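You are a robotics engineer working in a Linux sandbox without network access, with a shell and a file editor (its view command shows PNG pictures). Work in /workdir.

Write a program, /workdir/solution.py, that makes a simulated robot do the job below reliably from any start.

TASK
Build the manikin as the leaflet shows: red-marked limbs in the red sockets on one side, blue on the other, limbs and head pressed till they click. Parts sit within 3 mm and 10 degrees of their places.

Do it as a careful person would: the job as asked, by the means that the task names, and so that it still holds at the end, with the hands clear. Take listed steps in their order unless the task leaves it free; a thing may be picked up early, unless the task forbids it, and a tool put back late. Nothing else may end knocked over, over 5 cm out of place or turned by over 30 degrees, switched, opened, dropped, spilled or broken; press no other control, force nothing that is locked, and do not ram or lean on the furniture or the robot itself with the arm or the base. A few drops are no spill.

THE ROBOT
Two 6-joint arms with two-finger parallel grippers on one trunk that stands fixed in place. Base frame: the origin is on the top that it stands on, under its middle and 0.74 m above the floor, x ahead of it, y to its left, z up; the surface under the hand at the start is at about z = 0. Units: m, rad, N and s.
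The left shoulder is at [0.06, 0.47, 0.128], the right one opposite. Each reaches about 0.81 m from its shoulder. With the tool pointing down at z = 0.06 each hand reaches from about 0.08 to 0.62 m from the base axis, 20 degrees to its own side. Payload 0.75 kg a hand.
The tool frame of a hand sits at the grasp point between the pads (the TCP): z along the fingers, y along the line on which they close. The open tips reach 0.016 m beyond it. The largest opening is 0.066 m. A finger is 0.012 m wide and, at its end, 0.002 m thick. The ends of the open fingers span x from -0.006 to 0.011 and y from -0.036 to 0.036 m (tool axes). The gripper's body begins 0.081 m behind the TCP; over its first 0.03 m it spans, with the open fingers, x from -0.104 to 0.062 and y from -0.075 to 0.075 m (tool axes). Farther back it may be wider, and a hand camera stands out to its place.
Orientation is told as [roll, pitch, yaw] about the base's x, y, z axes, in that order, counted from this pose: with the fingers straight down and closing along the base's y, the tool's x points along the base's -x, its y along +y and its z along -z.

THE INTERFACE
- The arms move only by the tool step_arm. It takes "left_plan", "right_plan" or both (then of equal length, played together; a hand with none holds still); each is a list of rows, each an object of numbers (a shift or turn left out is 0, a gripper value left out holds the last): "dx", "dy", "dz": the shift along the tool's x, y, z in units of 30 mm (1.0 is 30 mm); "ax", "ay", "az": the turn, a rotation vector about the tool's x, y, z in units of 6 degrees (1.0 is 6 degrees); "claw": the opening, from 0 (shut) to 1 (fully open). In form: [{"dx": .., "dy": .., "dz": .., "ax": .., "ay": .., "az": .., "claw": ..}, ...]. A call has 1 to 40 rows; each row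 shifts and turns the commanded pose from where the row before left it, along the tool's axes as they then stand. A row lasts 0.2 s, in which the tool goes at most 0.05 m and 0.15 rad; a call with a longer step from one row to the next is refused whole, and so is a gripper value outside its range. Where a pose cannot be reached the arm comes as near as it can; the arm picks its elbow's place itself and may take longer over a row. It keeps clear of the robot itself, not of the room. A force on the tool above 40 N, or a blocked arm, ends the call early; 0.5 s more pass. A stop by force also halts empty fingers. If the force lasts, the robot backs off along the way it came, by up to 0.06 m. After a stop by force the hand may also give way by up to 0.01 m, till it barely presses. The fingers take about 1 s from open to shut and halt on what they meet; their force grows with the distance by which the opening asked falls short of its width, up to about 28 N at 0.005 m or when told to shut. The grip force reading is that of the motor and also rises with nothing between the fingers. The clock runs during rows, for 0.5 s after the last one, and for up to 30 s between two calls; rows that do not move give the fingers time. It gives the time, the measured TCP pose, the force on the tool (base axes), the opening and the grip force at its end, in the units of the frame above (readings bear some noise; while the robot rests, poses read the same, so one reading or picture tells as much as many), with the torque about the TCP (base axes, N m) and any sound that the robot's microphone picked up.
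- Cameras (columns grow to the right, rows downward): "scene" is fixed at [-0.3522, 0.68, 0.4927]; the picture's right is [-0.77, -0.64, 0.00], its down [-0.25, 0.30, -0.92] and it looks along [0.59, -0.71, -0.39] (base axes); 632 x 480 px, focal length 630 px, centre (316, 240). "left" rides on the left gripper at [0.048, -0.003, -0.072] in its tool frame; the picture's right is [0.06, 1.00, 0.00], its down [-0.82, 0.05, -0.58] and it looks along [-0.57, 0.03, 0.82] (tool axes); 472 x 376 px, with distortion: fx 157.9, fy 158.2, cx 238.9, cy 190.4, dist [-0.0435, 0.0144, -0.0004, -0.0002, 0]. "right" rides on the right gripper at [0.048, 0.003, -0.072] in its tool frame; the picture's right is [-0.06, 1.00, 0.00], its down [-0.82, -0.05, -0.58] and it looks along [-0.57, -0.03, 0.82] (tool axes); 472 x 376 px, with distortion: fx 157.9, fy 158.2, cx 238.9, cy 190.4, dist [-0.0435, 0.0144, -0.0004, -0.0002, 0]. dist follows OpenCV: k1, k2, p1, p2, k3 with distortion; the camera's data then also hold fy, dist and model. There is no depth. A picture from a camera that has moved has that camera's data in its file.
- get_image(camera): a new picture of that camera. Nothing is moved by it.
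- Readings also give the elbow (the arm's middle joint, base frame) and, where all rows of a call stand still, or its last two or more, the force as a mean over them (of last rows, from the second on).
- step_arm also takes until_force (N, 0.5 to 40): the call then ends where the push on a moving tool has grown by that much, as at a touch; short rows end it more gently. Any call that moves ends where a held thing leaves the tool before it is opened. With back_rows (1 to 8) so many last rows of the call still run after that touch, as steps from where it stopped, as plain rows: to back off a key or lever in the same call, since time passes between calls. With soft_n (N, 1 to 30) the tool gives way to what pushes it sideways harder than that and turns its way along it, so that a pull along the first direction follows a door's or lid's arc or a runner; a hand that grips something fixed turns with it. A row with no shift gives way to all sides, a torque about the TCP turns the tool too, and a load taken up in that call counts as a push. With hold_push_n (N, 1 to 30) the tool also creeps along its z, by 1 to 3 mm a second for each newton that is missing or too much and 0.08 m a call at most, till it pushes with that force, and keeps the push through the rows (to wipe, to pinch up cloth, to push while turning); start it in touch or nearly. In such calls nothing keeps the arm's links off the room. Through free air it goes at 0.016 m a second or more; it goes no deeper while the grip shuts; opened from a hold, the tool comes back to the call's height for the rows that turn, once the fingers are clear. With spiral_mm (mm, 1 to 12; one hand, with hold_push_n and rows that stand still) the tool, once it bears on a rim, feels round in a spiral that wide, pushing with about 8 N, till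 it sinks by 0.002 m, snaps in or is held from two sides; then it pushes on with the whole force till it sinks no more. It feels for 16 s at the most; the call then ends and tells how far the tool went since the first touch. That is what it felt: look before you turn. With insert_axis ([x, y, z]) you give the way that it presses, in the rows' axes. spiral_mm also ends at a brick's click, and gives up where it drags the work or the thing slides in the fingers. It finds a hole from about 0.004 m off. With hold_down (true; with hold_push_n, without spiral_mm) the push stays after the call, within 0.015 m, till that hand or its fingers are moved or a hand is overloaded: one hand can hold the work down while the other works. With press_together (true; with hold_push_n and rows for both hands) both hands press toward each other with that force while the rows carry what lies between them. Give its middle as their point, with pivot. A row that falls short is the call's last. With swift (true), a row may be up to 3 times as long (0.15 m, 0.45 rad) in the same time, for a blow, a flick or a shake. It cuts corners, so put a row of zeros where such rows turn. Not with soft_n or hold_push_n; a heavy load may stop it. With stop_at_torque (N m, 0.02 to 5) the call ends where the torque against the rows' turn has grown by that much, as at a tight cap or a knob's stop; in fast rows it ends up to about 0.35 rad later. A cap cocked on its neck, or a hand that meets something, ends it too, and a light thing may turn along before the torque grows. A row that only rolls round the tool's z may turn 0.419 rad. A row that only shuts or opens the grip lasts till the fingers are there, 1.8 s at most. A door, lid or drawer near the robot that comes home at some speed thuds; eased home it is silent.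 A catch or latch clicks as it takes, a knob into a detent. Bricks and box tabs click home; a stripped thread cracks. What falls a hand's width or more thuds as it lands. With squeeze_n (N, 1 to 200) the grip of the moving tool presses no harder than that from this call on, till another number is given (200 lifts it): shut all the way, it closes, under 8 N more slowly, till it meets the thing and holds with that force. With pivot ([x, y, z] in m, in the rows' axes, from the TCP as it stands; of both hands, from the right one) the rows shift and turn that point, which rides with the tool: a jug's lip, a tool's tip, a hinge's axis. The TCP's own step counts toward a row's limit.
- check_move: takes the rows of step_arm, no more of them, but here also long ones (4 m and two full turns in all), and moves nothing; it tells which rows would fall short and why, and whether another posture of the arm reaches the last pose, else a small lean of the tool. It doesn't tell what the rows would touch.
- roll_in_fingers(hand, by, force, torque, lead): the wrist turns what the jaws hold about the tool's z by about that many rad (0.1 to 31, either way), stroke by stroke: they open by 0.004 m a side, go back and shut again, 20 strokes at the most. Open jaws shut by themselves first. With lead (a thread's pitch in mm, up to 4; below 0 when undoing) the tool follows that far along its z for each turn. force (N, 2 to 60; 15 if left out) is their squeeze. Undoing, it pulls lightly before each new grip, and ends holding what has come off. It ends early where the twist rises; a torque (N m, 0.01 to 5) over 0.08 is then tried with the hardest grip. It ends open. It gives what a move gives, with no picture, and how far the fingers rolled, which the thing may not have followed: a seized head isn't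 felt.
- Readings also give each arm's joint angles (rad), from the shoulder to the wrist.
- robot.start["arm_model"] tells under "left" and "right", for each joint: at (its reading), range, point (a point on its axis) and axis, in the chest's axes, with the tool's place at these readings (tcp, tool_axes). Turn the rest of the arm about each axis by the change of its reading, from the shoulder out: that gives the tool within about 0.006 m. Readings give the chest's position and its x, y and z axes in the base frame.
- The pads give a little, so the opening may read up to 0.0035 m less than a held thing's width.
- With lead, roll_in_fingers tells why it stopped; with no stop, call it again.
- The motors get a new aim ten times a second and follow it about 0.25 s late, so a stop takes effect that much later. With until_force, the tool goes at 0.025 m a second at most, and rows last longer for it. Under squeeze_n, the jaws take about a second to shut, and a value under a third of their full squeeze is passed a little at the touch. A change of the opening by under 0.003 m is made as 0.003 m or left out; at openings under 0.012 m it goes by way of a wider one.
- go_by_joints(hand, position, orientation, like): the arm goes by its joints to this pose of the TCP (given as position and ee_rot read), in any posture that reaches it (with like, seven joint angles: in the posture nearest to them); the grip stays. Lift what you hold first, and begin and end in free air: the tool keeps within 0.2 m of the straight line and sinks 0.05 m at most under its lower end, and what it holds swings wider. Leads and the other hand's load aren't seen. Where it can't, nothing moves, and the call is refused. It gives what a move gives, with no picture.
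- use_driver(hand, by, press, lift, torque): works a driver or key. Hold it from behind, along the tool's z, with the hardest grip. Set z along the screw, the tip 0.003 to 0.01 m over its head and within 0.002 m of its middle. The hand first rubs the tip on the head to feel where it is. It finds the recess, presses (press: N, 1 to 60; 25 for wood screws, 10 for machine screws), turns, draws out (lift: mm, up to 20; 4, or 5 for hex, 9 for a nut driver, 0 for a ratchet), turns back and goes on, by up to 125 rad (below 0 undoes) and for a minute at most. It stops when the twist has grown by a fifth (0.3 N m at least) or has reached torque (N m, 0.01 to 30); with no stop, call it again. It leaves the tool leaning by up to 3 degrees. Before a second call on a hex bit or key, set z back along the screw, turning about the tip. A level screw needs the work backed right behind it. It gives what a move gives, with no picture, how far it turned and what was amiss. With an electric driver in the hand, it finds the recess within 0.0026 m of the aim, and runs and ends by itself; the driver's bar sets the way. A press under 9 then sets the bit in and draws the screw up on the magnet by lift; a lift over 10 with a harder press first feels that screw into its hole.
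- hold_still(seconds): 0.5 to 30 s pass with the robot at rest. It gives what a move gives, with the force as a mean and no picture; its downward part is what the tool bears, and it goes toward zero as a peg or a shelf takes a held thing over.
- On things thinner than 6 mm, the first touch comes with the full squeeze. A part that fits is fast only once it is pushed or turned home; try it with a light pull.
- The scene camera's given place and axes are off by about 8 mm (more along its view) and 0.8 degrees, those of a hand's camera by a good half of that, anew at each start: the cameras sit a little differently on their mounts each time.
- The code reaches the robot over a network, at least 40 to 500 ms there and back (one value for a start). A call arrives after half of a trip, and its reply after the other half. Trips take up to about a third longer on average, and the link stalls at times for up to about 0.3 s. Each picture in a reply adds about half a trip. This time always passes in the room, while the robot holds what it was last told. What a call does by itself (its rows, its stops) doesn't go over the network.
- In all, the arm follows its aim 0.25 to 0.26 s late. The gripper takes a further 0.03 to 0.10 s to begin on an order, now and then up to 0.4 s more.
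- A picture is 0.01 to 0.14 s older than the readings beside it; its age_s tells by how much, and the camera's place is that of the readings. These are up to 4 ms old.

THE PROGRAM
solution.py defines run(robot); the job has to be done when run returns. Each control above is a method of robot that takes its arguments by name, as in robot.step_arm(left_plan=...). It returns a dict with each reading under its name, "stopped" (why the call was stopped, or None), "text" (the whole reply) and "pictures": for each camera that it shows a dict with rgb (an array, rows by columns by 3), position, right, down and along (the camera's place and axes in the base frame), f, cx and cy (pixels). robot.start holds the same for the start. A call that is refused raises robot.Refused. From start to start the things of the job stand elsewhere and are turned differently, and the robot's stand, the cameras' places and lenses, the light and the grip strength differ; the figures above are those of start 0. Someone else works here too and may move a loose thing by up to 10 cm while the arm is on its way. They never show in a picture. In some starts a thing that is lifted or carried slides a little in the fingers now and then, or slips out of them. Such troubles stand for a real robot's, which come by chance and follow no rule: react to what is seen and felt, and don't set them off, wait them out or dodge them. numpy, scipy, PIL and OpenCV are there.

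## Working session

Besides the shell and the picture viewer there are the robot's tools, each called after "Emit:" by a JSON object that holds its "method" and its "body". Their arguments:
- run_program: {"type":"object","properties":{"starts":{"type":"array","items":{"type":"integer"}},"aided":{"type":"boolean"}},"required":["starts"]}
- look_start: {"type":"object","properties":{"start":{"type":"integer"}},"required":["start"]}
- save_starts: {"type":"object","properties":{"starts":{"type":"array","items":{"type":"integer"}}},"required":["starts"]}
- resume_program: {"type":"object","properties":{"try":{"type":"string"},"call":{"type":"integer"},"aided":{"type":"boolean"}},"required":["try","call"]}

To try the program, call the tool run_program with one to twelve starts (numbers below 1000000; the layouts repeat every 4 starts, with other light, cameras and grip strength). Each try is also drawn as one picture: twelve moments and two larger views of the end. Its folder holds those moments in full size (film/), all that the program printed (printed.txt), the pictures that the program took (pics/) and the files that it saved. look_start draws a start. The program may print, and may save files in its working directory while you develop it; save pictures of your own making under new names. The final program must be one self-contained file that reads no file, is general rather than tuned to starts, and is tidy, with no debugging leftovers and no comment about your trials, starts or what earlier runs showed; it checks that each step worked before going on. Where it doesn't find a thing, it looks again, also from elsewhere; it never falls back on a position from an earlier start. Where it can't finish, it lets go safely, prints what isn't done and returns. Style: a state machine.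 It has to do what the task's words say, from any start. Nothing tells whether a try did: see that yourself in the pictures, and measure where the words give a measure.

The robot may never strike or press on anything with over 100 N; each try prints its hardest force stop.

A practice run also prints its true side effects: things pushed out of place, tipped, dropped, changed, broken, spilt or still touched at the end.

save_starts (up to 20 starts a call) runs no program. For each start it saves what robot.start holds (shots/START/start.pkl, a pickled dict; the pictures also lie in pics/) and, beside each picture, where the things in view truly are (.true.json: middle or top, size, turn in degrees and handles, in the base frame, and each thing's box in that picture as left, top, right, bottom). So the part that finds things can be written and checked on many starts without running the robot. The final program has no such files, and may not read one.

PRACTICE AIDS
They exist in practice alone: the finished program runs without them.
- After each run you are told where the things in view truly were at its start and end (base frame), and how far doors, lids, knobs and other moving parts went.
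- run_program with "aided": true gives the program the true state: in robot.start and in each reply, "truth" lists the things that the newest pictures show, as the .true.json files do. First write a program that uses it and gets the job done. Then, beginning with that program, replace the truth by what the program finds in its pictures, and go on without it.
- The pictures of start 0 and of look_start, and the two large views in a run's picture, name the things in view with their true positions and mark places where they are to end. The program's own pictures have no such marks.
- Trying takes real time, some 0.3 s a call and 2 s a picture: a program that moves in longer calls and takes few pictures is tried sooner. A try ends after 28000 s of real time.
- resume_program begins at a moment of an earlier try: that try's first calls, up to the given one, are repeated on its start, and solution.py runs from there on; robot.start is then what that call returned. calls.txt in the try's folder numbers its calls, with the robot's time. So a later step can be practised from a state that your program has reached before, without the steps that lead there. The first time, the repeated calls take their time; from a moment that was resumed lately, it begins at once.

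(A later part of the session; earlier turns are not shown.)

View /workdir/runs/051_start100/film.png

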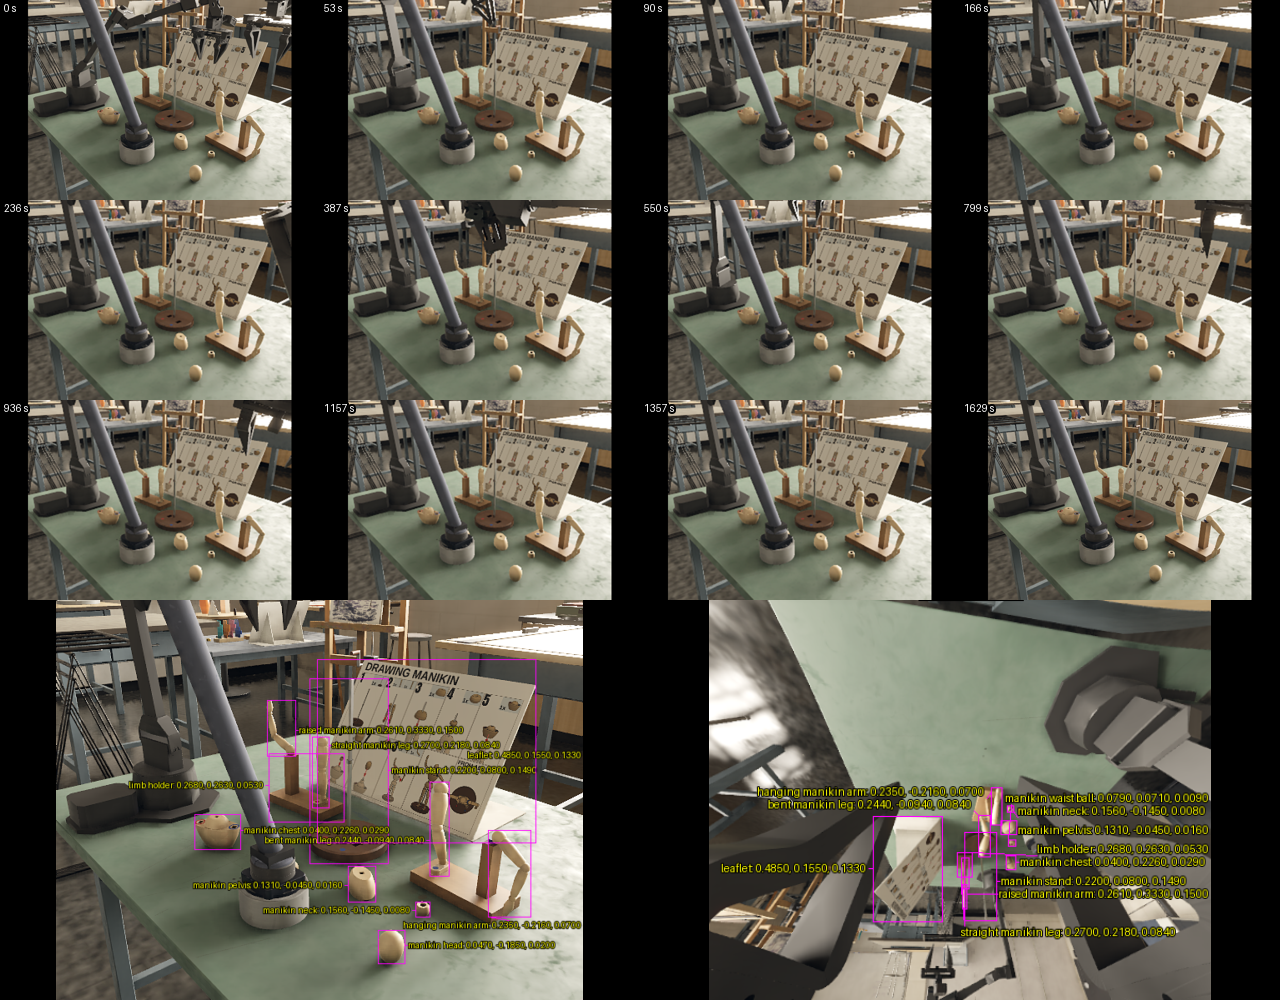

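```bash
cd /workdir; cat src/27_find.py src/25_fit.py
```

```text
# ---------------------------------------------------------------- finding things on the table

CELL = 0.005
FIELD = np.array([(-0.2, -0.5, CELL), (0.68, 0.5, 0.16)])       # corners of the space that is searched
FOUND = 0.2     # how well a thing has to fit to count as found
ROUND, REVERSIBLE = ("waist", "neck", "head"), ("waist", "neck")
ANY_YAW = np.arange(0, 360, 8)
YAWS = {"leaflet": np.arange(-140, -39, 2), "pelvis": np.arange(-180, 0, 8), **dict.fromkeys(ROUND, np.zeros(1))}


def measure_cast(views):
    """The tint of one camera's views, from the colour of the table."""
    points = np.mgrid[0:0.4:0.01, -0.35:0.35:0.01, 0:1].reshape(3, -1).T
    logs = []
    for view in views:
        x, y = np.round(view.project(points[view.contains(points)])).astype(int).T
        logs.append(np.log(view.rgb[y, x][free_pixels(view, view.fingers)[y, x] > 0] + 10.0))
    colours = -np.diff(np.vstack(logs))
    return np.median(colours[colours[:, 0] < np.quantile(colours[:, 0], 0.8)], 0) - TABLE_COLOUR


def has_moved(thing, view, scene):
    """Whether the table shows where the foot of a thing should be."""
    solid = max(thing.solids, key=lambda solid: solid.volume)
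    points = solid.surface(0.004)
    points = points[apply(thing.pose, points)[:, 2] < 0.025]
    points = points[::1 + len(points) // 300]
    outward = unit((points @ solid.planes[:, :3].T + solid.planes[:, 3] > -0.001) @ solid.planes[:, :3])
    points = apply(thing.pose, points - 0.005 * outward)
    points = points[view.contains(points) & (norm(points - view.pose[:3, 3]) < 0.6)]
    points = points[unhidden(view.pose[:3, 3], points, scene + hand_things(view.tool, view.opening) + view.other_arm)]
    table = likeness(view, "table") * free_pixels(view, view.fingers, 10)
    return len(points) > 30 and sample(table, view.project(points)[None]).mean() > 0.06


def agreement(views, points, known=()):
    """For a 2-D array of points, the share of the views in which each looks wooden, red and blue.

    Where known things show, a view says little.
    """
    total = np.zeros((*points.shape[:2], 4), np.float32)
    for view in views:
        wooden = np.max([likeness(view, material) for material in ("wood", "holder", "base")], 0)
        layers = np.dstack([wooden, likeness(view, "red"), likeness(view, "blue"), np.ones_like(wooden)])
        layers[free_pixels(view, known, 1) == 0] = (0.04, 0, 0, 0.08)
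        layers *= free_pixels(view, view.fingers)[..., None]
        for rows in (slice(first, first + 16) for first in range(0, len(points), 16)):
            local = apply(inv(view.pose), points[rows]).astype(np.float32)
            weights = np.maximum(unit(local)[..., 2:] - 0.3, 0) / norm(local)[..., None] ** 2
            total[rows] += cv2.remap(layers, view.pixels(local).astype(np.float32), None, cv2.INTER_LINEAR) * weights
    return total[..., :3] / (total[..., 3:] + 1.5)


def marks_merit(thing, views):
    """From -1 to 1, how much more the coloured marks of a thing show their own colour than the other."""
    merits = [sign * np.subtract(*agreement(views, apply(thing.pose, [0.8 * solid.vertices + 0.2 * solid.middle]))[0, :, 1:].T).mean()
              for solid in thing.solids for sign, colour in ((1, "red"), (-1, "blue")) if solid.material == colour]
    return np.mean(merits) if merits else 0.0


def probes(thing):
    """Points in and around a thing, the first of them low and deep; for each a layer of the field, its value and a weight."""
    corners = apply(thing.pose, thing.corners)
    low, high = np.maximum(corners.min(0) - 0.012, (-1, -1, CELL)), np.minimum(corners.max(0) + 0.012, (1, 1, FIELD[1, 2] - CELL))
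    strength = 0.94
    if thing.name == "leaflet":     # paper looks half like wood, and only its lower front is seen from all round
        high, strength = np.minimum(high, (1, -0.07, 0.015)), 0.75
    points = np.random.default_rng(0).uniform(low, high, (4000, 3))
    points = points[np.abs(thing.distance(points)) < 0.015][:300]
    points = points[np.argsort(thing.distance(points) + 0.2 * points[:, 2])]
    eyes = (low + high) / 2 + loft([(0.45, 0.1), (0.35, 0.3)], sides=7) - (0, 0.3 * (strength < 0.9), 0)
    covered = strength * np.mean([~unhidden(eye, 2 * points - eye, [thing]) for eye in eyes], 0)
    groups = [(points, np.zeros(len(points), int), covered, np.full(len(points), 1 / len(points) / covered.var()))]
    groups += [(apply(thing.pose, [solid.middle]), [layer], [1.0], [0.1]) for solid in thing.solids
               for layer, colour in ((1, "red"), (2, "blue")) if solid.material == colour]
    return [np.concatenate(column) for column in zip(*groups)]


def attitudes(thing):
    """Poses in which a fallen part may lie on the table or on something low; a limb may also lean."""
    centre = np.average([solid.vertices.mean(0) for solid in thing.solids], 0, [solid.volume for solid in thing.solids])
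    fine, coarse = sphere(2000), sphere(200)
    if thing.name in ROUND:
        fine = np.c_[norm(fine[:, :2]), np.zeros(len(fine)), fine[:, 2]]
    heights, rough = (((centre - thing.corners) @ ups.T).max(0) for ups in (fine, coarse))
    rests = [(up, z) for up, height in zip(fine, heights) for z in (0, 0.02)
             if height <= heights[fine @ up > 0.94].min() and (up[2] > -0.5 or thing.name not in REVERSIBLE)]
    if thing.name in JOINTS:
        rests += [(up, 0) for up in coarse[rough < heights.min() + 0.02]]
    return [pose(UP * (z - (thing.corners @ up).min()), towards(up).T) for up, z in rests]


class Field:
    """What the views agree on, cell by cell."""

    def __init__(self, views, known=()):
        self.views, self.scene = views, []
        self.points = np.stack(np.meshgrid(*[np.arange(low, high, CELL) for low, high in FIELD.T], indexing="ij"), -1, dtype=np.float32)
        self.values = agreement(views, self.points.reshape(len(self.points), -1, 3), known).reshape(self.points.shape)
        for thing in known:
            self.claim(thing)

    def claim(self, thing):
        """Leaves what a thing fills out of later searches."""
        for points, values in zip(self.points, self.values):
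            cells = (values[..., 0] > 0.25) & (norm(points - apply(thing.pose, thing.middle)) < thing.radius + 0.01)
            if cells.any():
                values[cells] *= (thing.distance(points[cells]) > 0.005)[:, None]
        self.scene.append(thing)

    def guesses(self, thing, yaws):
        """Poses that suit a thing that is shifted and turned on the table, each with its misfit; the best come first."""
        points, layers, values, weights = probes(thing)
        anchor = points[0] * FLAT
        cells = np.argwhere(self.values[:, :, round(points[0, 2] / CELL) - 1, 0] > 0.55 * values[0])
        strides = np.array(self.values.strides) // self.values.itemsize
        offsets = [np.round((points - anchor) @ rot(UP * yaw).T / CELL - UP).astype(int) @ strides[:3] + layers for yaw in yaws]
        misfits = np.array([np.concatenate([(self.values.take(some[:, None] + offset, mode="clip") - values) ** 2 @ weights
                                            for some in np.array_split(cells @ strides[:2], 20)]) for offset in offsets])
        turns = np.array([rot(UP * yaw) @ (apply(thing.pose, thing.middle) - anchor) for yaw in yaws])
        middles = FIELD[0, :2] + CELL * cells + turns[:, None, :2]
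        while misfits.min(initial=np.inf) < np.inf:
            turn, cell = np.unravel_index(misfits.argmin(), misfits.shape)
            yield misfits[turn, cell], flat_pose(*(FIELD[0, :2] + CELL * cells[cell]), 0, yaws[turn]) @ pose(-anchor) @ thing.pose
            misfits[(norm(middles - middles[turn, cell]) < 0.03) & (np.cos(yaws - yaws[turn]) > -0.3)[:, None]] = np.inf

    def views_of(self, thing):
        """The nearest views that show a thing; the rod, which may run through its middle, doesn't hide it."""
        middle = apply(thing.pose, [thing.middle])
        views = [view for view in self.views
                 if view.contains(middle, 15)[0] and unhidden(view.pose[:3, 3], middle, view.fingers + self.scene, 0.007)[0]]
        return sorted(views, key=lambda view: norm(view.pose[:3, 3] - middle[0]))[:8]

    def best_fit(self, thing, poses, spread):
        best = Fit(thing.pose, 0.0, 0)
        for where in poses:
            views = self.views_of(thing.at(where))
            found = fit([(thing.at(where), spread, thing.middle)], views, self.scene, (2, 1, 0.8))[0]
            found = found._replace(score=found.score + 0.2 * marks_merit(thing.at(found.pose), views))
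            best = max(best, found, key=lambda fit: fit.score)
        return best

    def find(self, thing, before, twins=()):
        """The best fit of a thing that stands upright: where it was before, or clearly better anywhere but at its twins."""
        guesses = (where for _, where in self.guesses(thing, YAWS.get(thing.name, ANY_YAW) * DEG))
        guesses = islice((where for where in guesses if all(norm((where - twin.pose)[:3, 3]) > 0.1 for twin in twins)), 4)
        anew, again = (self.best_fit(thing, poses, spread_of(3, 0.7, 0.01, 5)) for poses in (guesses, [before]))
        return anew if anew.score > max(again.score + 0.04, FOUND) or again.score <= FOUND else again

    def find_fallen(self, thing, seats):
        """The best fit of a part that may lie anyhow, or have dropped into one of its seats."""
        spread = spread_of(3, 3, 5, 5) if thing.name in JOINTS else spread_of(3, 1, 2, 5)
        guesses = [guess for T in attitudes(thing) for guess in islice(self.guesses(thing.at(T), ANY_YAW * DEG), 3)]
        poses = [where for _, where in sorted(guesses, key=lambda guess: guess[0])[:24]]
        lying = self.best_fit(thing, poses, spread)
        if thing.name not in ROUND:
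            middle = pose(thing.middle)
            rolls = [lying.pose @ middle @ flat_pose(0, 0, 0, roll) @ inv(middle) for roll in np.arange(0, 360, 30) * DEG]
            lying = self.best_fit(thing, rolls, spread)
        ways_in = [pose(UP * height) for height in (0, 0.005, 0.01)] + [pose(rotation=rot(axis)) for axis in loft([(0, 0.2)], sides=6)]
        seated = self.best_fit(thing, [seat @ way for seat, way in product(seats, ways_in)], spread)
        return max(lying, seated, key=lambda fit: fit.score)


# ---------------------------------------------------------------- fitting shapes to pictures

# Colour of each material as log(red / green) and log(green / blue), then the spread of each.
COLOURS = {"wood": (0.14, 0.27, 0.11, 0.15), "peg": (0.14, 0.27, 0.11, 0.15), "holder": (0.27, 0.34, 0.15, 0.18),
           "base": (0.29, 0.21, 0.15, 0.14), "metal": (0.01, 0.05, 0.1, 0.1), "paper": (0.08, 0.14, 0.09, 0.12)}
TABLE_COLOUR = (-0.10, 0.15)
CONTRASTS = np.float32([(1 / 3, 1 / 3, 1 / 3), (1.5, -1.5, 0), (0, 1, -1)]).T     # brightness, red less green, green less blue
VIEW_SPREAD = np.r_[[0.0007] * 3, [0.12 * DEG] * 3]       # how well a camera's pose is known
Fit = namedtuple("Fit", "pose score count")
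FITS = 0.15     # the share of an outline that lies on edges if the thing is there


def spread_of(shift, height, lean, turn):
    """A pose's uncertainty, from millimetres sideways and up, and degrees of lean and turn."""
    return np.r_[np.array([shift, shift, height]) / 1000, np.array([lean, lean, turn]) * DEG]


def tints(view):
    """For each pixel its red value, and its log(red / green) and log(green / blue) without the camera's cast."""
    rgb = cv2.GaussianBlur(view.rgb.astype(np.float32), (0, 0), 0.6)
    return rgb[..., 0], *np.moveaxis(-np.diff(np.log(rgb + 10)) - view.rig.cast.astype(np.float32), -1, 0)


def likeness(view, material):
    """For each pixel, from 0 to 1, how much it looks like the material."""
    if material not in view.maps:
        red, a, b = tints(view)
        if material in COLOURS:
            a0, b0, sa, sb = COLOURS[material]
            rich = np.clip(np.minimum((330 - red) / 200, red / 60), 0.3, 1)       # colours pale in glare and in the dark
            like = np.exp(-0.25 * ((((a - rich * a0) / sa) ** 2 + ((b - rich * b0) / sb) ** 2) / (0.3 + 0.7 * rich) ** 2) ** 2)
        else:
            like = {"red": 2.5 * (a - b - 0.1), "blue": 0.4 - 2 * (a + b), "hole": 0.9 * (4.9 - np.log(red + 10)),
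                    "table": (a < -0.04) & (b > 0.04) & (red > 35) & (red < 215)}[material]
        view.maps[material] = np.round(255 * np.clip(like, 0, 1)).astype(np.uint8)
    return view.maps[material] / np.float32(255)


def sample(image, pixels):
    pixels = np.asarray(pixels, np.float32)
    return cv2.remap(image, pixels[..., 0], pixels[..., 1], cv2.INTER_LINEAR, borderMode=cv2.BORDER_REPLICATE)


def visible_outline(view, thing, scene, spacing=2.5):
    """The outline that should show in the view: points and normals in the thing's frame, and solid numbers."""
    pixel = 1 / view.focal[0]
    eye = apply(inv(thing.pose), view.pose[:3, 3])
    pieces = [solid.outline(eye, spacing * pixel) for solid in thing.solids]
    points, normals = (np.vstack(column) for column in zip(*pieces))
    index = np.concatenate([np.full(len(piece[0]), i) for i, piece in enumerate(pieces)])
    keep = view.contains(apply(thing.pose, points)) & (thing.distance(apply(thing.pose, points)) > -0.0004)
    points, normals, index = points[keep], normals[keep], index[keep]
    materials = np.array([solid.material for solid in thing.solids])[index]
    depth, rays = norm(points - eye), unit(points - eye)
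    keep = np.ones(len(points), bool)
    for other in scene + view.fingers + view.other_arm:
        T = inv(other.pose) @ thing.pose
        origin = apply(T, eye)
        beside, within = (unit(rays + k * pixel * normals) @ T[:3, :3].T for k in (1.5, -1.5))
        for i, solid in enumerate(other.solids):
            live = keep & ~((index == i) & (other is thing))
            run = solid.entry(origin, beside[live])
            hidden = np.where(materials[live] == solid.material, np.isfinite(run), run < depth[live] - 0.004)
            keep[live] = ~hidden & (solid.entry(origin, within[live]) > depth[live] - 0.004)
    return points[keep], normals[keep], index[keep]


def find_edges(view, points, normals, materials, reach):
    """Edges along the normal of each outline point: its pixel and normal, their offsets and merits."""
    pixels = view.project(points)
    local = view.project(points + 1e-4 * np.cross(normals, unit(points - view.pose[:3, 3]))) - pixels
    along = unit(local)
    across = along[:, ::-1] * (1, -1)
    across *= np.sign(((view.project(points + 1e-4 * normals) - pixels) * across).sum(1))[:, None]
    steps = np.arange(-reach - 2, reach + 2.1, 0.5)
    line = pixels[:, None] + steps[:, None] * across[:, None]
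    rgb = view.rgb.astype(np.float32)
    strips = [sample(rgb, line + k * along[:, None]) @ CONTRASTS for k in (-1, 0, 1)]
    colour = sum(strips) / 3
    slope = norm(colour[:, 2:] - colour[:, :-2]) / (colour[:, 1:-1, 0] + 25)
    skew = (norm(strips[2] - strips[0]) / (colour[..., 0] + 25))[:, 4:-4]
    like = np.empty(line.shape[:2], np.float32)
    for material in set(materials):
        like[materials == material] = sample(likeness(view, material), line[materials == material])
    before, here, after = slope[:, 2:-4], slope[:, 3:-3], slope[:, 4:-2]
    inside, outside = np.maximum(like[:, :-8], like[:, 2:-6]), like[:, 8:]
    merit = ((here >= before) & (here > after)) * here / (here + 0.08) * np.clip(inside - 0.7 * outside, 0, 1)
    merit /= 1 + (1.5 * skew / (here + 1e-6)) ** 2
    merit *= 0.6 / (merit.max(1, keepdims=True) + 0.1)      # a faint edge counts if it has no rival
    offsets = steps[4:-4] + 0.25 * np.clip((after - before) / np.maximum(2 * here - before - after, 1e-6), -1, 1)
    return pixels, across, offsets, merit


def pick_edges(offsets, merit, moved, width):
    """The likeliest edge of each line once the outline has moved: its distance and weight."""
    distance = offsets - moved[:, None]
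    vote = merit * np.exp(-0.5 * (distance / width) ** 2)
    rows, best = np.arange(len(vote)), vote.argmax(1)
    return distance[rows, best], vote[rows, best]


def outline_lines(view, thing, scene, reach):
    """For the thing's outline in a view: how each point moves with the thing, and the edges across it."""
    points, normals, index = visible_outline(view, thing, scene)
    if len(points) < 4:
        return None
    points, normals = apply(thing.pose, points), normals @ thing.pose[:3, :3].T
    materials = np.array([solid.material for solid in thing.solids])[index]
    pixels, across, offsets, merit = find_edges(view, points, normals, materials, reach)
    slope = np.stack([((view.project(points + 1e-6 * e) - pixels) * across).sum(1) * 1e6 for e in np.eye(3)], 1)
    return points, slope, offsets, merit


def fit(guesses, views, scene, widths=(3, 1.5, 1, 0.8), focus=None):
    """Lays the outlines of things on their edges, while each view may give a little.

    A guess is a thing, the spread of its pose, and the point (in its frame) about which it may turn.
    The outline near the focus counts most.
    Gives for each its new pose, the share of its outline that lies on edges, and that outline's number of points.
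    """
    things, views = [guess[0].at(guess[0].pose) for guess in guesses], [copy(view) for view in views]
    spread = np.concatenate([guess[1] for guess in guesses] + [VIEW_SPREAD] * len(views))
    drift = np.zeros(len(spread))
    for turn, width in enumerate(widths):
        reach, columns = int(3 * width + 7) if turn == 0 else 6, []
        pivots = [apply(thing.pose, guess[2]) for thing, guess in zip(things, guesses)]
        for i, (k, view) in product(range(len(things)), enumerate(views, len(things))):
            shown = [thing.at(view.then.get(thing.name, pose()) @ thing.pose) for thing in things]
            lines = outline_lines(view, shown[i], scene + shown, reach)
            if lines:
                points, slope = lines[:2]
                J = np.zeros((len(points), len(spread)))
                J[:, 6 * i:6 * i + 6] = np.c_[slope, np.cross(points - pivots[i], slope)]
                J[:, 6 * k:6 * k + 6] = -np.c_[slope, np.cross(points - view.pose[:3, 3], slope)]
                stress = np.ones(len(J)) if focus is None else 0.5 + 3 * np.exp(-(norm(points - focus) / 0.016) ** 2)
                columns.append((J, *lines[2:], stress, np.full(len(J), i)))
        if not columns:
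            return [Fit(guess[0].pose, 0.0, 0) for guess in guesses]
        J, offsets, merit, stress, owner = (np.concatenate(column) for column in zip(*columns))
        step = np.zeros(len(spread))
        if turn == 0:
            for i in set(owner):
                own = slice(6 * i, 6 * i + 6)
                step[own] = best_guess(J[owner == i, own], merit[owner == i], spread[own], reach)
            width = width / 1.5
        for _ in range(5):
            distance, weight = pick_edges(offsets, merit, J @ step, width)
            weight = weight * stress
            step = step + np.linalg.solve((J.T * weight) @ J + np.diag(spread ** -2.0),
                                          J.T @ (weight * distance) - (drift + step) / spread ** 2)
        drift += step
        for body, pivot, change in zip(things + views, pivots + [view.pose[:3, 3] for view in views], step.reshape(-1, 6)):
            body.pose = nudged(pose(pivot), change) @ pose(-pivot) @ body.pose
    votes = pick_edges(offsets, merit, J @ step, 1.0)[1]
    return [Fit(thing.pose, votes[owner == i].sum() / (np.sum(owner == i) + 5), np.sum(owner == i)) for i, thing in enumerate(things)]


def search(guess, views, scene, wide):
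    """Fits one thing from many first poses within a wide spread, and gives the best fit."""
    thing, spread, pivot = guess
    pivot, fits = pose(apply(thing.pose, pivot)), []
    for step in [np.zeros(6)] + [sign * 1.3 * axis for axis in np.diag(wide)[wide > spread] for sign in (1, -1)]:
        start = thing.at(nudged(pivot, step) @ inv(pivot) @ thing.pose)
        fits.append(fit([(start, *guess[1:])], views, scene, (3, 2, 1))[0])
    return max(fits, key=lambda found: found.score - 0.004 * np.sum((gap(found.pose @ inv(thing.pose) @ pivot, pivot) / wide) ** 2))


def find_swung(guess, views, scene, tool):
    """The best fit of a held thing that may have swung any way about the line between the pads."""
    thing, _, pivot = guess
    pads = tool @ pose((0.004, 0, 0.009))
    poses = [pads @ pose(rotation=rot((0, angle, 0))) @ inv(pads) @ thing.pose for angle in np.arange(10, 360, 10) * DEG]
    return max((fit([(thing.at(where), spread_of(2, 2, 5, 5), pivot)], views, scene, (3, 2, 1))[0] for where in poses),
               key=lambda found: found.score)


def best_guess(J, merit, spread, reach):
    """Of many random steps within the spread, the one that puts most of the outline near edges."""
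    some = slice(None, None, max(1, len(J) // 400))
    steps = np.random.default_rng(0).normal(size=(1500, 6)) * np.linspace(0, 1.3, 1500)[:, None]
    places = np.arange(merit.shape[1])
    votes = (merit[some, :, None] * np.exp(-0.5 * ((places[:, None] - places) / 3) ** 2)).max(1)
    columns = np.round(2 * ((steps * spread) @ J[some].T + reach)).astype(int) + 1
    gains = np.pad(votes, ((0, 0), (1, 1)))[np.arange(len(votes)), np.clip(columns, 0, len(places) + 1)].mean(1)
    return steps[np.argmax(gains - 0.002 * (steps ** 2).sum(1))] * spread
```

```bash
cd /workdir && cat src/50_shop.py; ls runs/051_start100/pics | head -80
```

```text
# ---------------------------------------------------------------- what is known, and the moves that rely on it

HOLDERS = ("red holder", "blue holder")     # when empty, they look alike
SEARCH_ORDER = ("leaflet", "stand", *HOLDERS, "chest", "pelvis", "waist", "head", "neck", "red leg", "blue leg", "red arm", "blue arm")


class Shop:
    """The two arms and the things around them."""

    def __init__(self, robot):
        link = Link(robot)
        self.arms, self.sounds = link.arms, link.sounds
        self.things = {name: Thing(name, shape, pose(-UP), 0.012 if name == "leaflet" else 0.004) for name, shape in SHAPES.items()}
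        self.things["trunk"] = Thing("trunk", TRUNK, pose(), 0.012)
        self.built, self.stowed = [], list(STOWED)
        self.upset = set()      # parts that may no longer stand upright
        for name, where in STOWED.items():
            self.things[name].pose = self.things[PARTS[name].holder].pose @ where

    def other(self, arm):
        return self.arms[1 - self.arms.index(arm)]

    def hands(self):
        return {arm.load.name: arm for arm in self.arms if arm.load}

    def standing(self):
        """The names of what stands on the table by itself."""
        return [name for name in SEARCH_ORDER if name not in [*self.built, *self.stowed, *self.hands()]]

    def thing(self, name):
        """A thing where it now is, which may be in a hand."""
        arm = self.hands().get(name)
        return arm.load.at(arm.tool @ arm.load.pose) if arm else self.things[name]

    def scene(self, *left_out):
        return [self.thing(name) for name in self.things if name not in left_out]

    def obstacles(self, arm):
        other = self.other(arm)
        return self.scene(arm.load and arm.load.name) + arm_things(other.rig, other.q, other.opening)

    def room(self, arm, more=(), pinch=PINCH):
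        return Room(arm.rig, [*self.obstacles(arm), *more], pinch).having(arm.opening, arm.load)

    def borne(self, name):
        """The names of the parts that stand on a thing."""
        return ([part for part in self.built if name in ("stand", PARTS[part].host)]
                + [limb for limb in self.stowed if PARTS[limb].holder == name])

    def laden(self, name, apart=()):
        """A thing together with what it bears, but for parts that are taken apart with what these bear."""
        left_out = [part for other in self.borne(name) if other in apart for part in [other, *self.borne(other)]]
        return joined(self.things[name], [self.things[part] for part in self.borne(name) if part not in left_out])

    def put(self, name, where):
        """Notes a thing's pose; what it bears goes with it."""
        change = where @ inv(self.things[name].pose)
        for part in self.borne(name):
            self.things[part].pose = change @ self.things[part].pose
        self.things[name].pose = where

    def place_of(self, name):
        return self.things[PARTS[name].host].pose @ PARTS[name].place

    def look(self, arm):
        view, other = arm.look(), self.other(arm)
        view.other_arm = arm_things(other.rig, other.q, other.opening)
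        view.tools = {arm: view.tool, other: other.tool}
        return view

    def locate(self, views):
        """Finds anew all that stands upright on the table; gives the names of what doesn't."""
        field, missing = Field(views), []
        for name in self.standing():
            before = self.things[name].pose
            self.put(name, pose())
            twins = [self.things[other] for other in HOLDERS if other != name] if name in HOLDERS and not self.borne(name) else []
            found = None if name in self.upset else field.find(self.laden(name), before, twins)
            if found and found.score > FOUND:
                self.put(name, found.pose)
                field.claim(self.laden(name))
            else:
                self.put(name, pose(-UP))
                missing.append(name)
        return missing

    def locate_fallen(self, name, views):
        """Notes where a part most likely lies; tells whether it surely is there."""
        holder = PARTS[name].holder
        seats = [self.place_of(name)] + ([self.things[holder].pose @ STOWED[name]] if holder else [])
        found = Field(views, self.scene(name, "unknown")).find_fallen(self.things[name].at(pose()), seats)
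        self.things[name].pose = found.pose
        return found.score > FOUND

    def refit(self, views, spreads, wide=None, focus=None):
        """Corrects the poses of the named things, which may be in a hand; gives the names of those that don't fit.

        The first of them is searched for within the wide spread, if there is one.
        """
        guesses, hands = [], self.hands()
        for view in views:
            view.then = {name: view.tools[arm] @ inv(arm.tool) for name, arm in hands.items()}
        for name, spread in spreads.items():
            if name in hands:
                guesses.append((self.thing(name), spread, inv(hands[name].load.pose)[:3, 3]))
            else:
                guesses.append((self.laden(name, spreads), spread, np.zeros(3)))
        scene = self.scene(*spreads, *(part for name in spreads for part in self.borne(name)))
        if wide is not None:
            first, others = guesses[0][0], scene + [guess[0] for guess in guesses[1:]]
            found = search(guesses[0], views, others, wide)
            if first.name in hands and found.score < FOUND:
                swung = find_swung(guesses[0], views, others, hands[first.name].tool)
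                found = swung if swung.score > max(found.score + 0.05, FOUND) else found
            guesses[0] = (first.at(found.pose), *guesses[0][1:])
        fits = dict(zip(spreads, fit(guesses, views, scene, focus=focus)))
        for name in (name for name in SEARCH_ORDER if name in fits and fits[name].score > FITS):
            if name in hands:
                hands[name].load.pose = inv(hands[name].tool) @ fits[name].pose
            else:
                self.put(name, fits[name].pose)
        return [name for name in fits if fits[name].score <= FITS]

    def watch(self):
        """Looks whether all things still stand where they stood."""
        views = [self.look(arm) for arm in self.arms]
        for name in self.standing():
            if name not in {"leaflet", *self.upset} and any(has_moved(self.things[name], view, self.scene(name)) for view in views):
                raise Trouble(f"the {name} has been moved")

    def travel(self, arm, q, watchful=False, pinch=PINCH):
        """Takes the arm to these joint readings on a free way; tells whether it got there."""
        goal = arm.rig.tool(q)
        for _ in range(3):
            room = self.room(arm, pinch=pinch)
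            corners = (room.low_route if arm.load else room.route)(room.porch(arm.q), room.porch(q))
            if corners is None:
                return False
            path = arm.legs([arm.q, corners[0]], 0.012) + arm.legs(corners, 0.035) + arm.legs([corners[-1], q], 0.012)
            near = next((i for i, step in enumerate(path) if norm((arm.rig.tool(step) - goal)[:3, 3]) < 0.15), 0)
            for piece, last in ((path[:near], False), (path[near:], True)) if watchful and near else [(path, True)]:
                if watchful:
                    self.watch()
                if not arm.follow(piece, touching=not last):
                    break
            if arm.stopped:
                raise Trouble(f"the {arm.side} arm has met something")
            if norm(gap(goal, arm.tool) * (1, 1, 1, 0.2, 0.2, 0.2)) < 0.02 and np.abs(arm.q - q).max() < 0.2:
                return True
        return False

    def rise(self, arm):
        """Lifts the hand straight out of the things, leaning it towards its shoulder as far as the reach demands."""
        tool = arm.tool
        axis = np.cross(unit((tool[:3, 3] - arm.chain.points[1]) * FLAT), UP)
        for lean in np.arange(0, 61, 10) * DEG if tool[2, 3] < 0.335 else []:
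            path = arm.line(nudged(tool, np.r_[0, 0, 0.345 - tool[2, 3], axis * lean]), 0.02)
            if path is not None:
                arm.follow(path)
                break

    def park(self, arm):
        """Takes the arm aside; a hand that is hemmed in first makes a long, straight move out."""
        q = arm.rig.postures(outlook(arm.rig, *ASIDE))[0]
        if np.abs(arm.q - q).max() > 0.15 and not self.travel(arm, q):
            arm.move(arm.rig.tool(self.room(arm, pinch=HARD_PINCH).porch(arm.q, 0.16)))
            if not self.travel(arm, q, pinch=HARD_PINCH):
                raise Trouble(f"the {arm.side} arm finds no way aside")

    def bring(self, arm, q):
        """Travels watchfully, with the other arm out of the way unless it holds something out."""
        if not self.other(arm).load:
            self.park(self.other(arm))
        return self.travel(arm, q, watchful=True)

    def open(self, arm, opening):
        """Sets the empty fingers, where there is room for that."""
        if abs(arm.opening - opening) > 0.003:
            room = self.room(arm)
            if min(room.having(width).clearance(arm.q) for width in np.linspace(arm.opening, opening, 5)) < 0.004:
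                self.travel(arm, room.porch(arm.q))
                if room.having(opening).clearance(arm.q) < 0.004:
                    self.park(arm)
            arm.grip(opening)

    def tour(self, arm, jitter):
        """Views from all the outlooks."""
        views = []
        self.open(arm, FULL_OPENING)
        for place in OUTLOOKS + jitter * np.array([0.03, 0.03, 0, 15, 8, 15]):
            if any(self.travel(arm, q) for q in arm.rig.postures(outlook(arm.rig, *place))[:1]):
                arm.send([{}])
                views.append(self.look(arm))
        self.park(arm)
        return views

    def spy(self, arm, target, elevations, eyes=(), keep_clear=()):
        """Up to two close views of a point, from directions that cross."""
        self.open(arm, FULL_OPENING)
        points, views = target + loft([(0, 0.005)], sides=6), []
        for _ in range(2):
            options = viewpoints(arm, self.room(arm, keep_clear), points, self.obstacles(arm), (0.115, 0.15, 0.2), elevations,
                                 [view.pose[:3, 3] for view in views] or eyes)
            if any(self.travel(arm, q) for q in islice(options, 4)):
                arm.send([{}])
                views.append(self.look(arm))
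        return views
000_left.json
000_left.png
000_right.json
000_right.png
000_scene.json
000_scene.png
010_left.json
010_left.png
013_left.json
013_left.png
017_left.json
017_left.png
021_left.json
021_left.png
024_left.json
024_left.png
028_left.json
028_left.png
032_left.json
032_left.png
036_left.json
036_left.png
040_left.json
040_left.png
044_left.json
044_left.png
047_left.json
047_left.png
051_left.json
051_left.png
056_right.json
056_right.png
060_right.json
060_right.png
064_right.json
064_right.png
068_right.json
068_right.png
071_right.json
071_right.png
075_right.json
075_right.png
079_right.json
079_right.png
083_right.json
083_right.png
086_right.json
086_right.png
090_right.json
090_right.png
093_right.json
093_right.png
097_right.json
097_right.png
102_left.json
102_left.png
105_left.json
105_left.png
109_left.json
109_left.png
112_left.json
112_left.png
116_left.json
116_left.png
119_left.json
119_left.png
123_left.json
123_left.png
126_left.json
126_left.png
130_left.json
130_left.png
133_left.json
133_left.png
136_left.json
136_left.png
140_left.json
140_left.png
144_right.json
144_right.png
```

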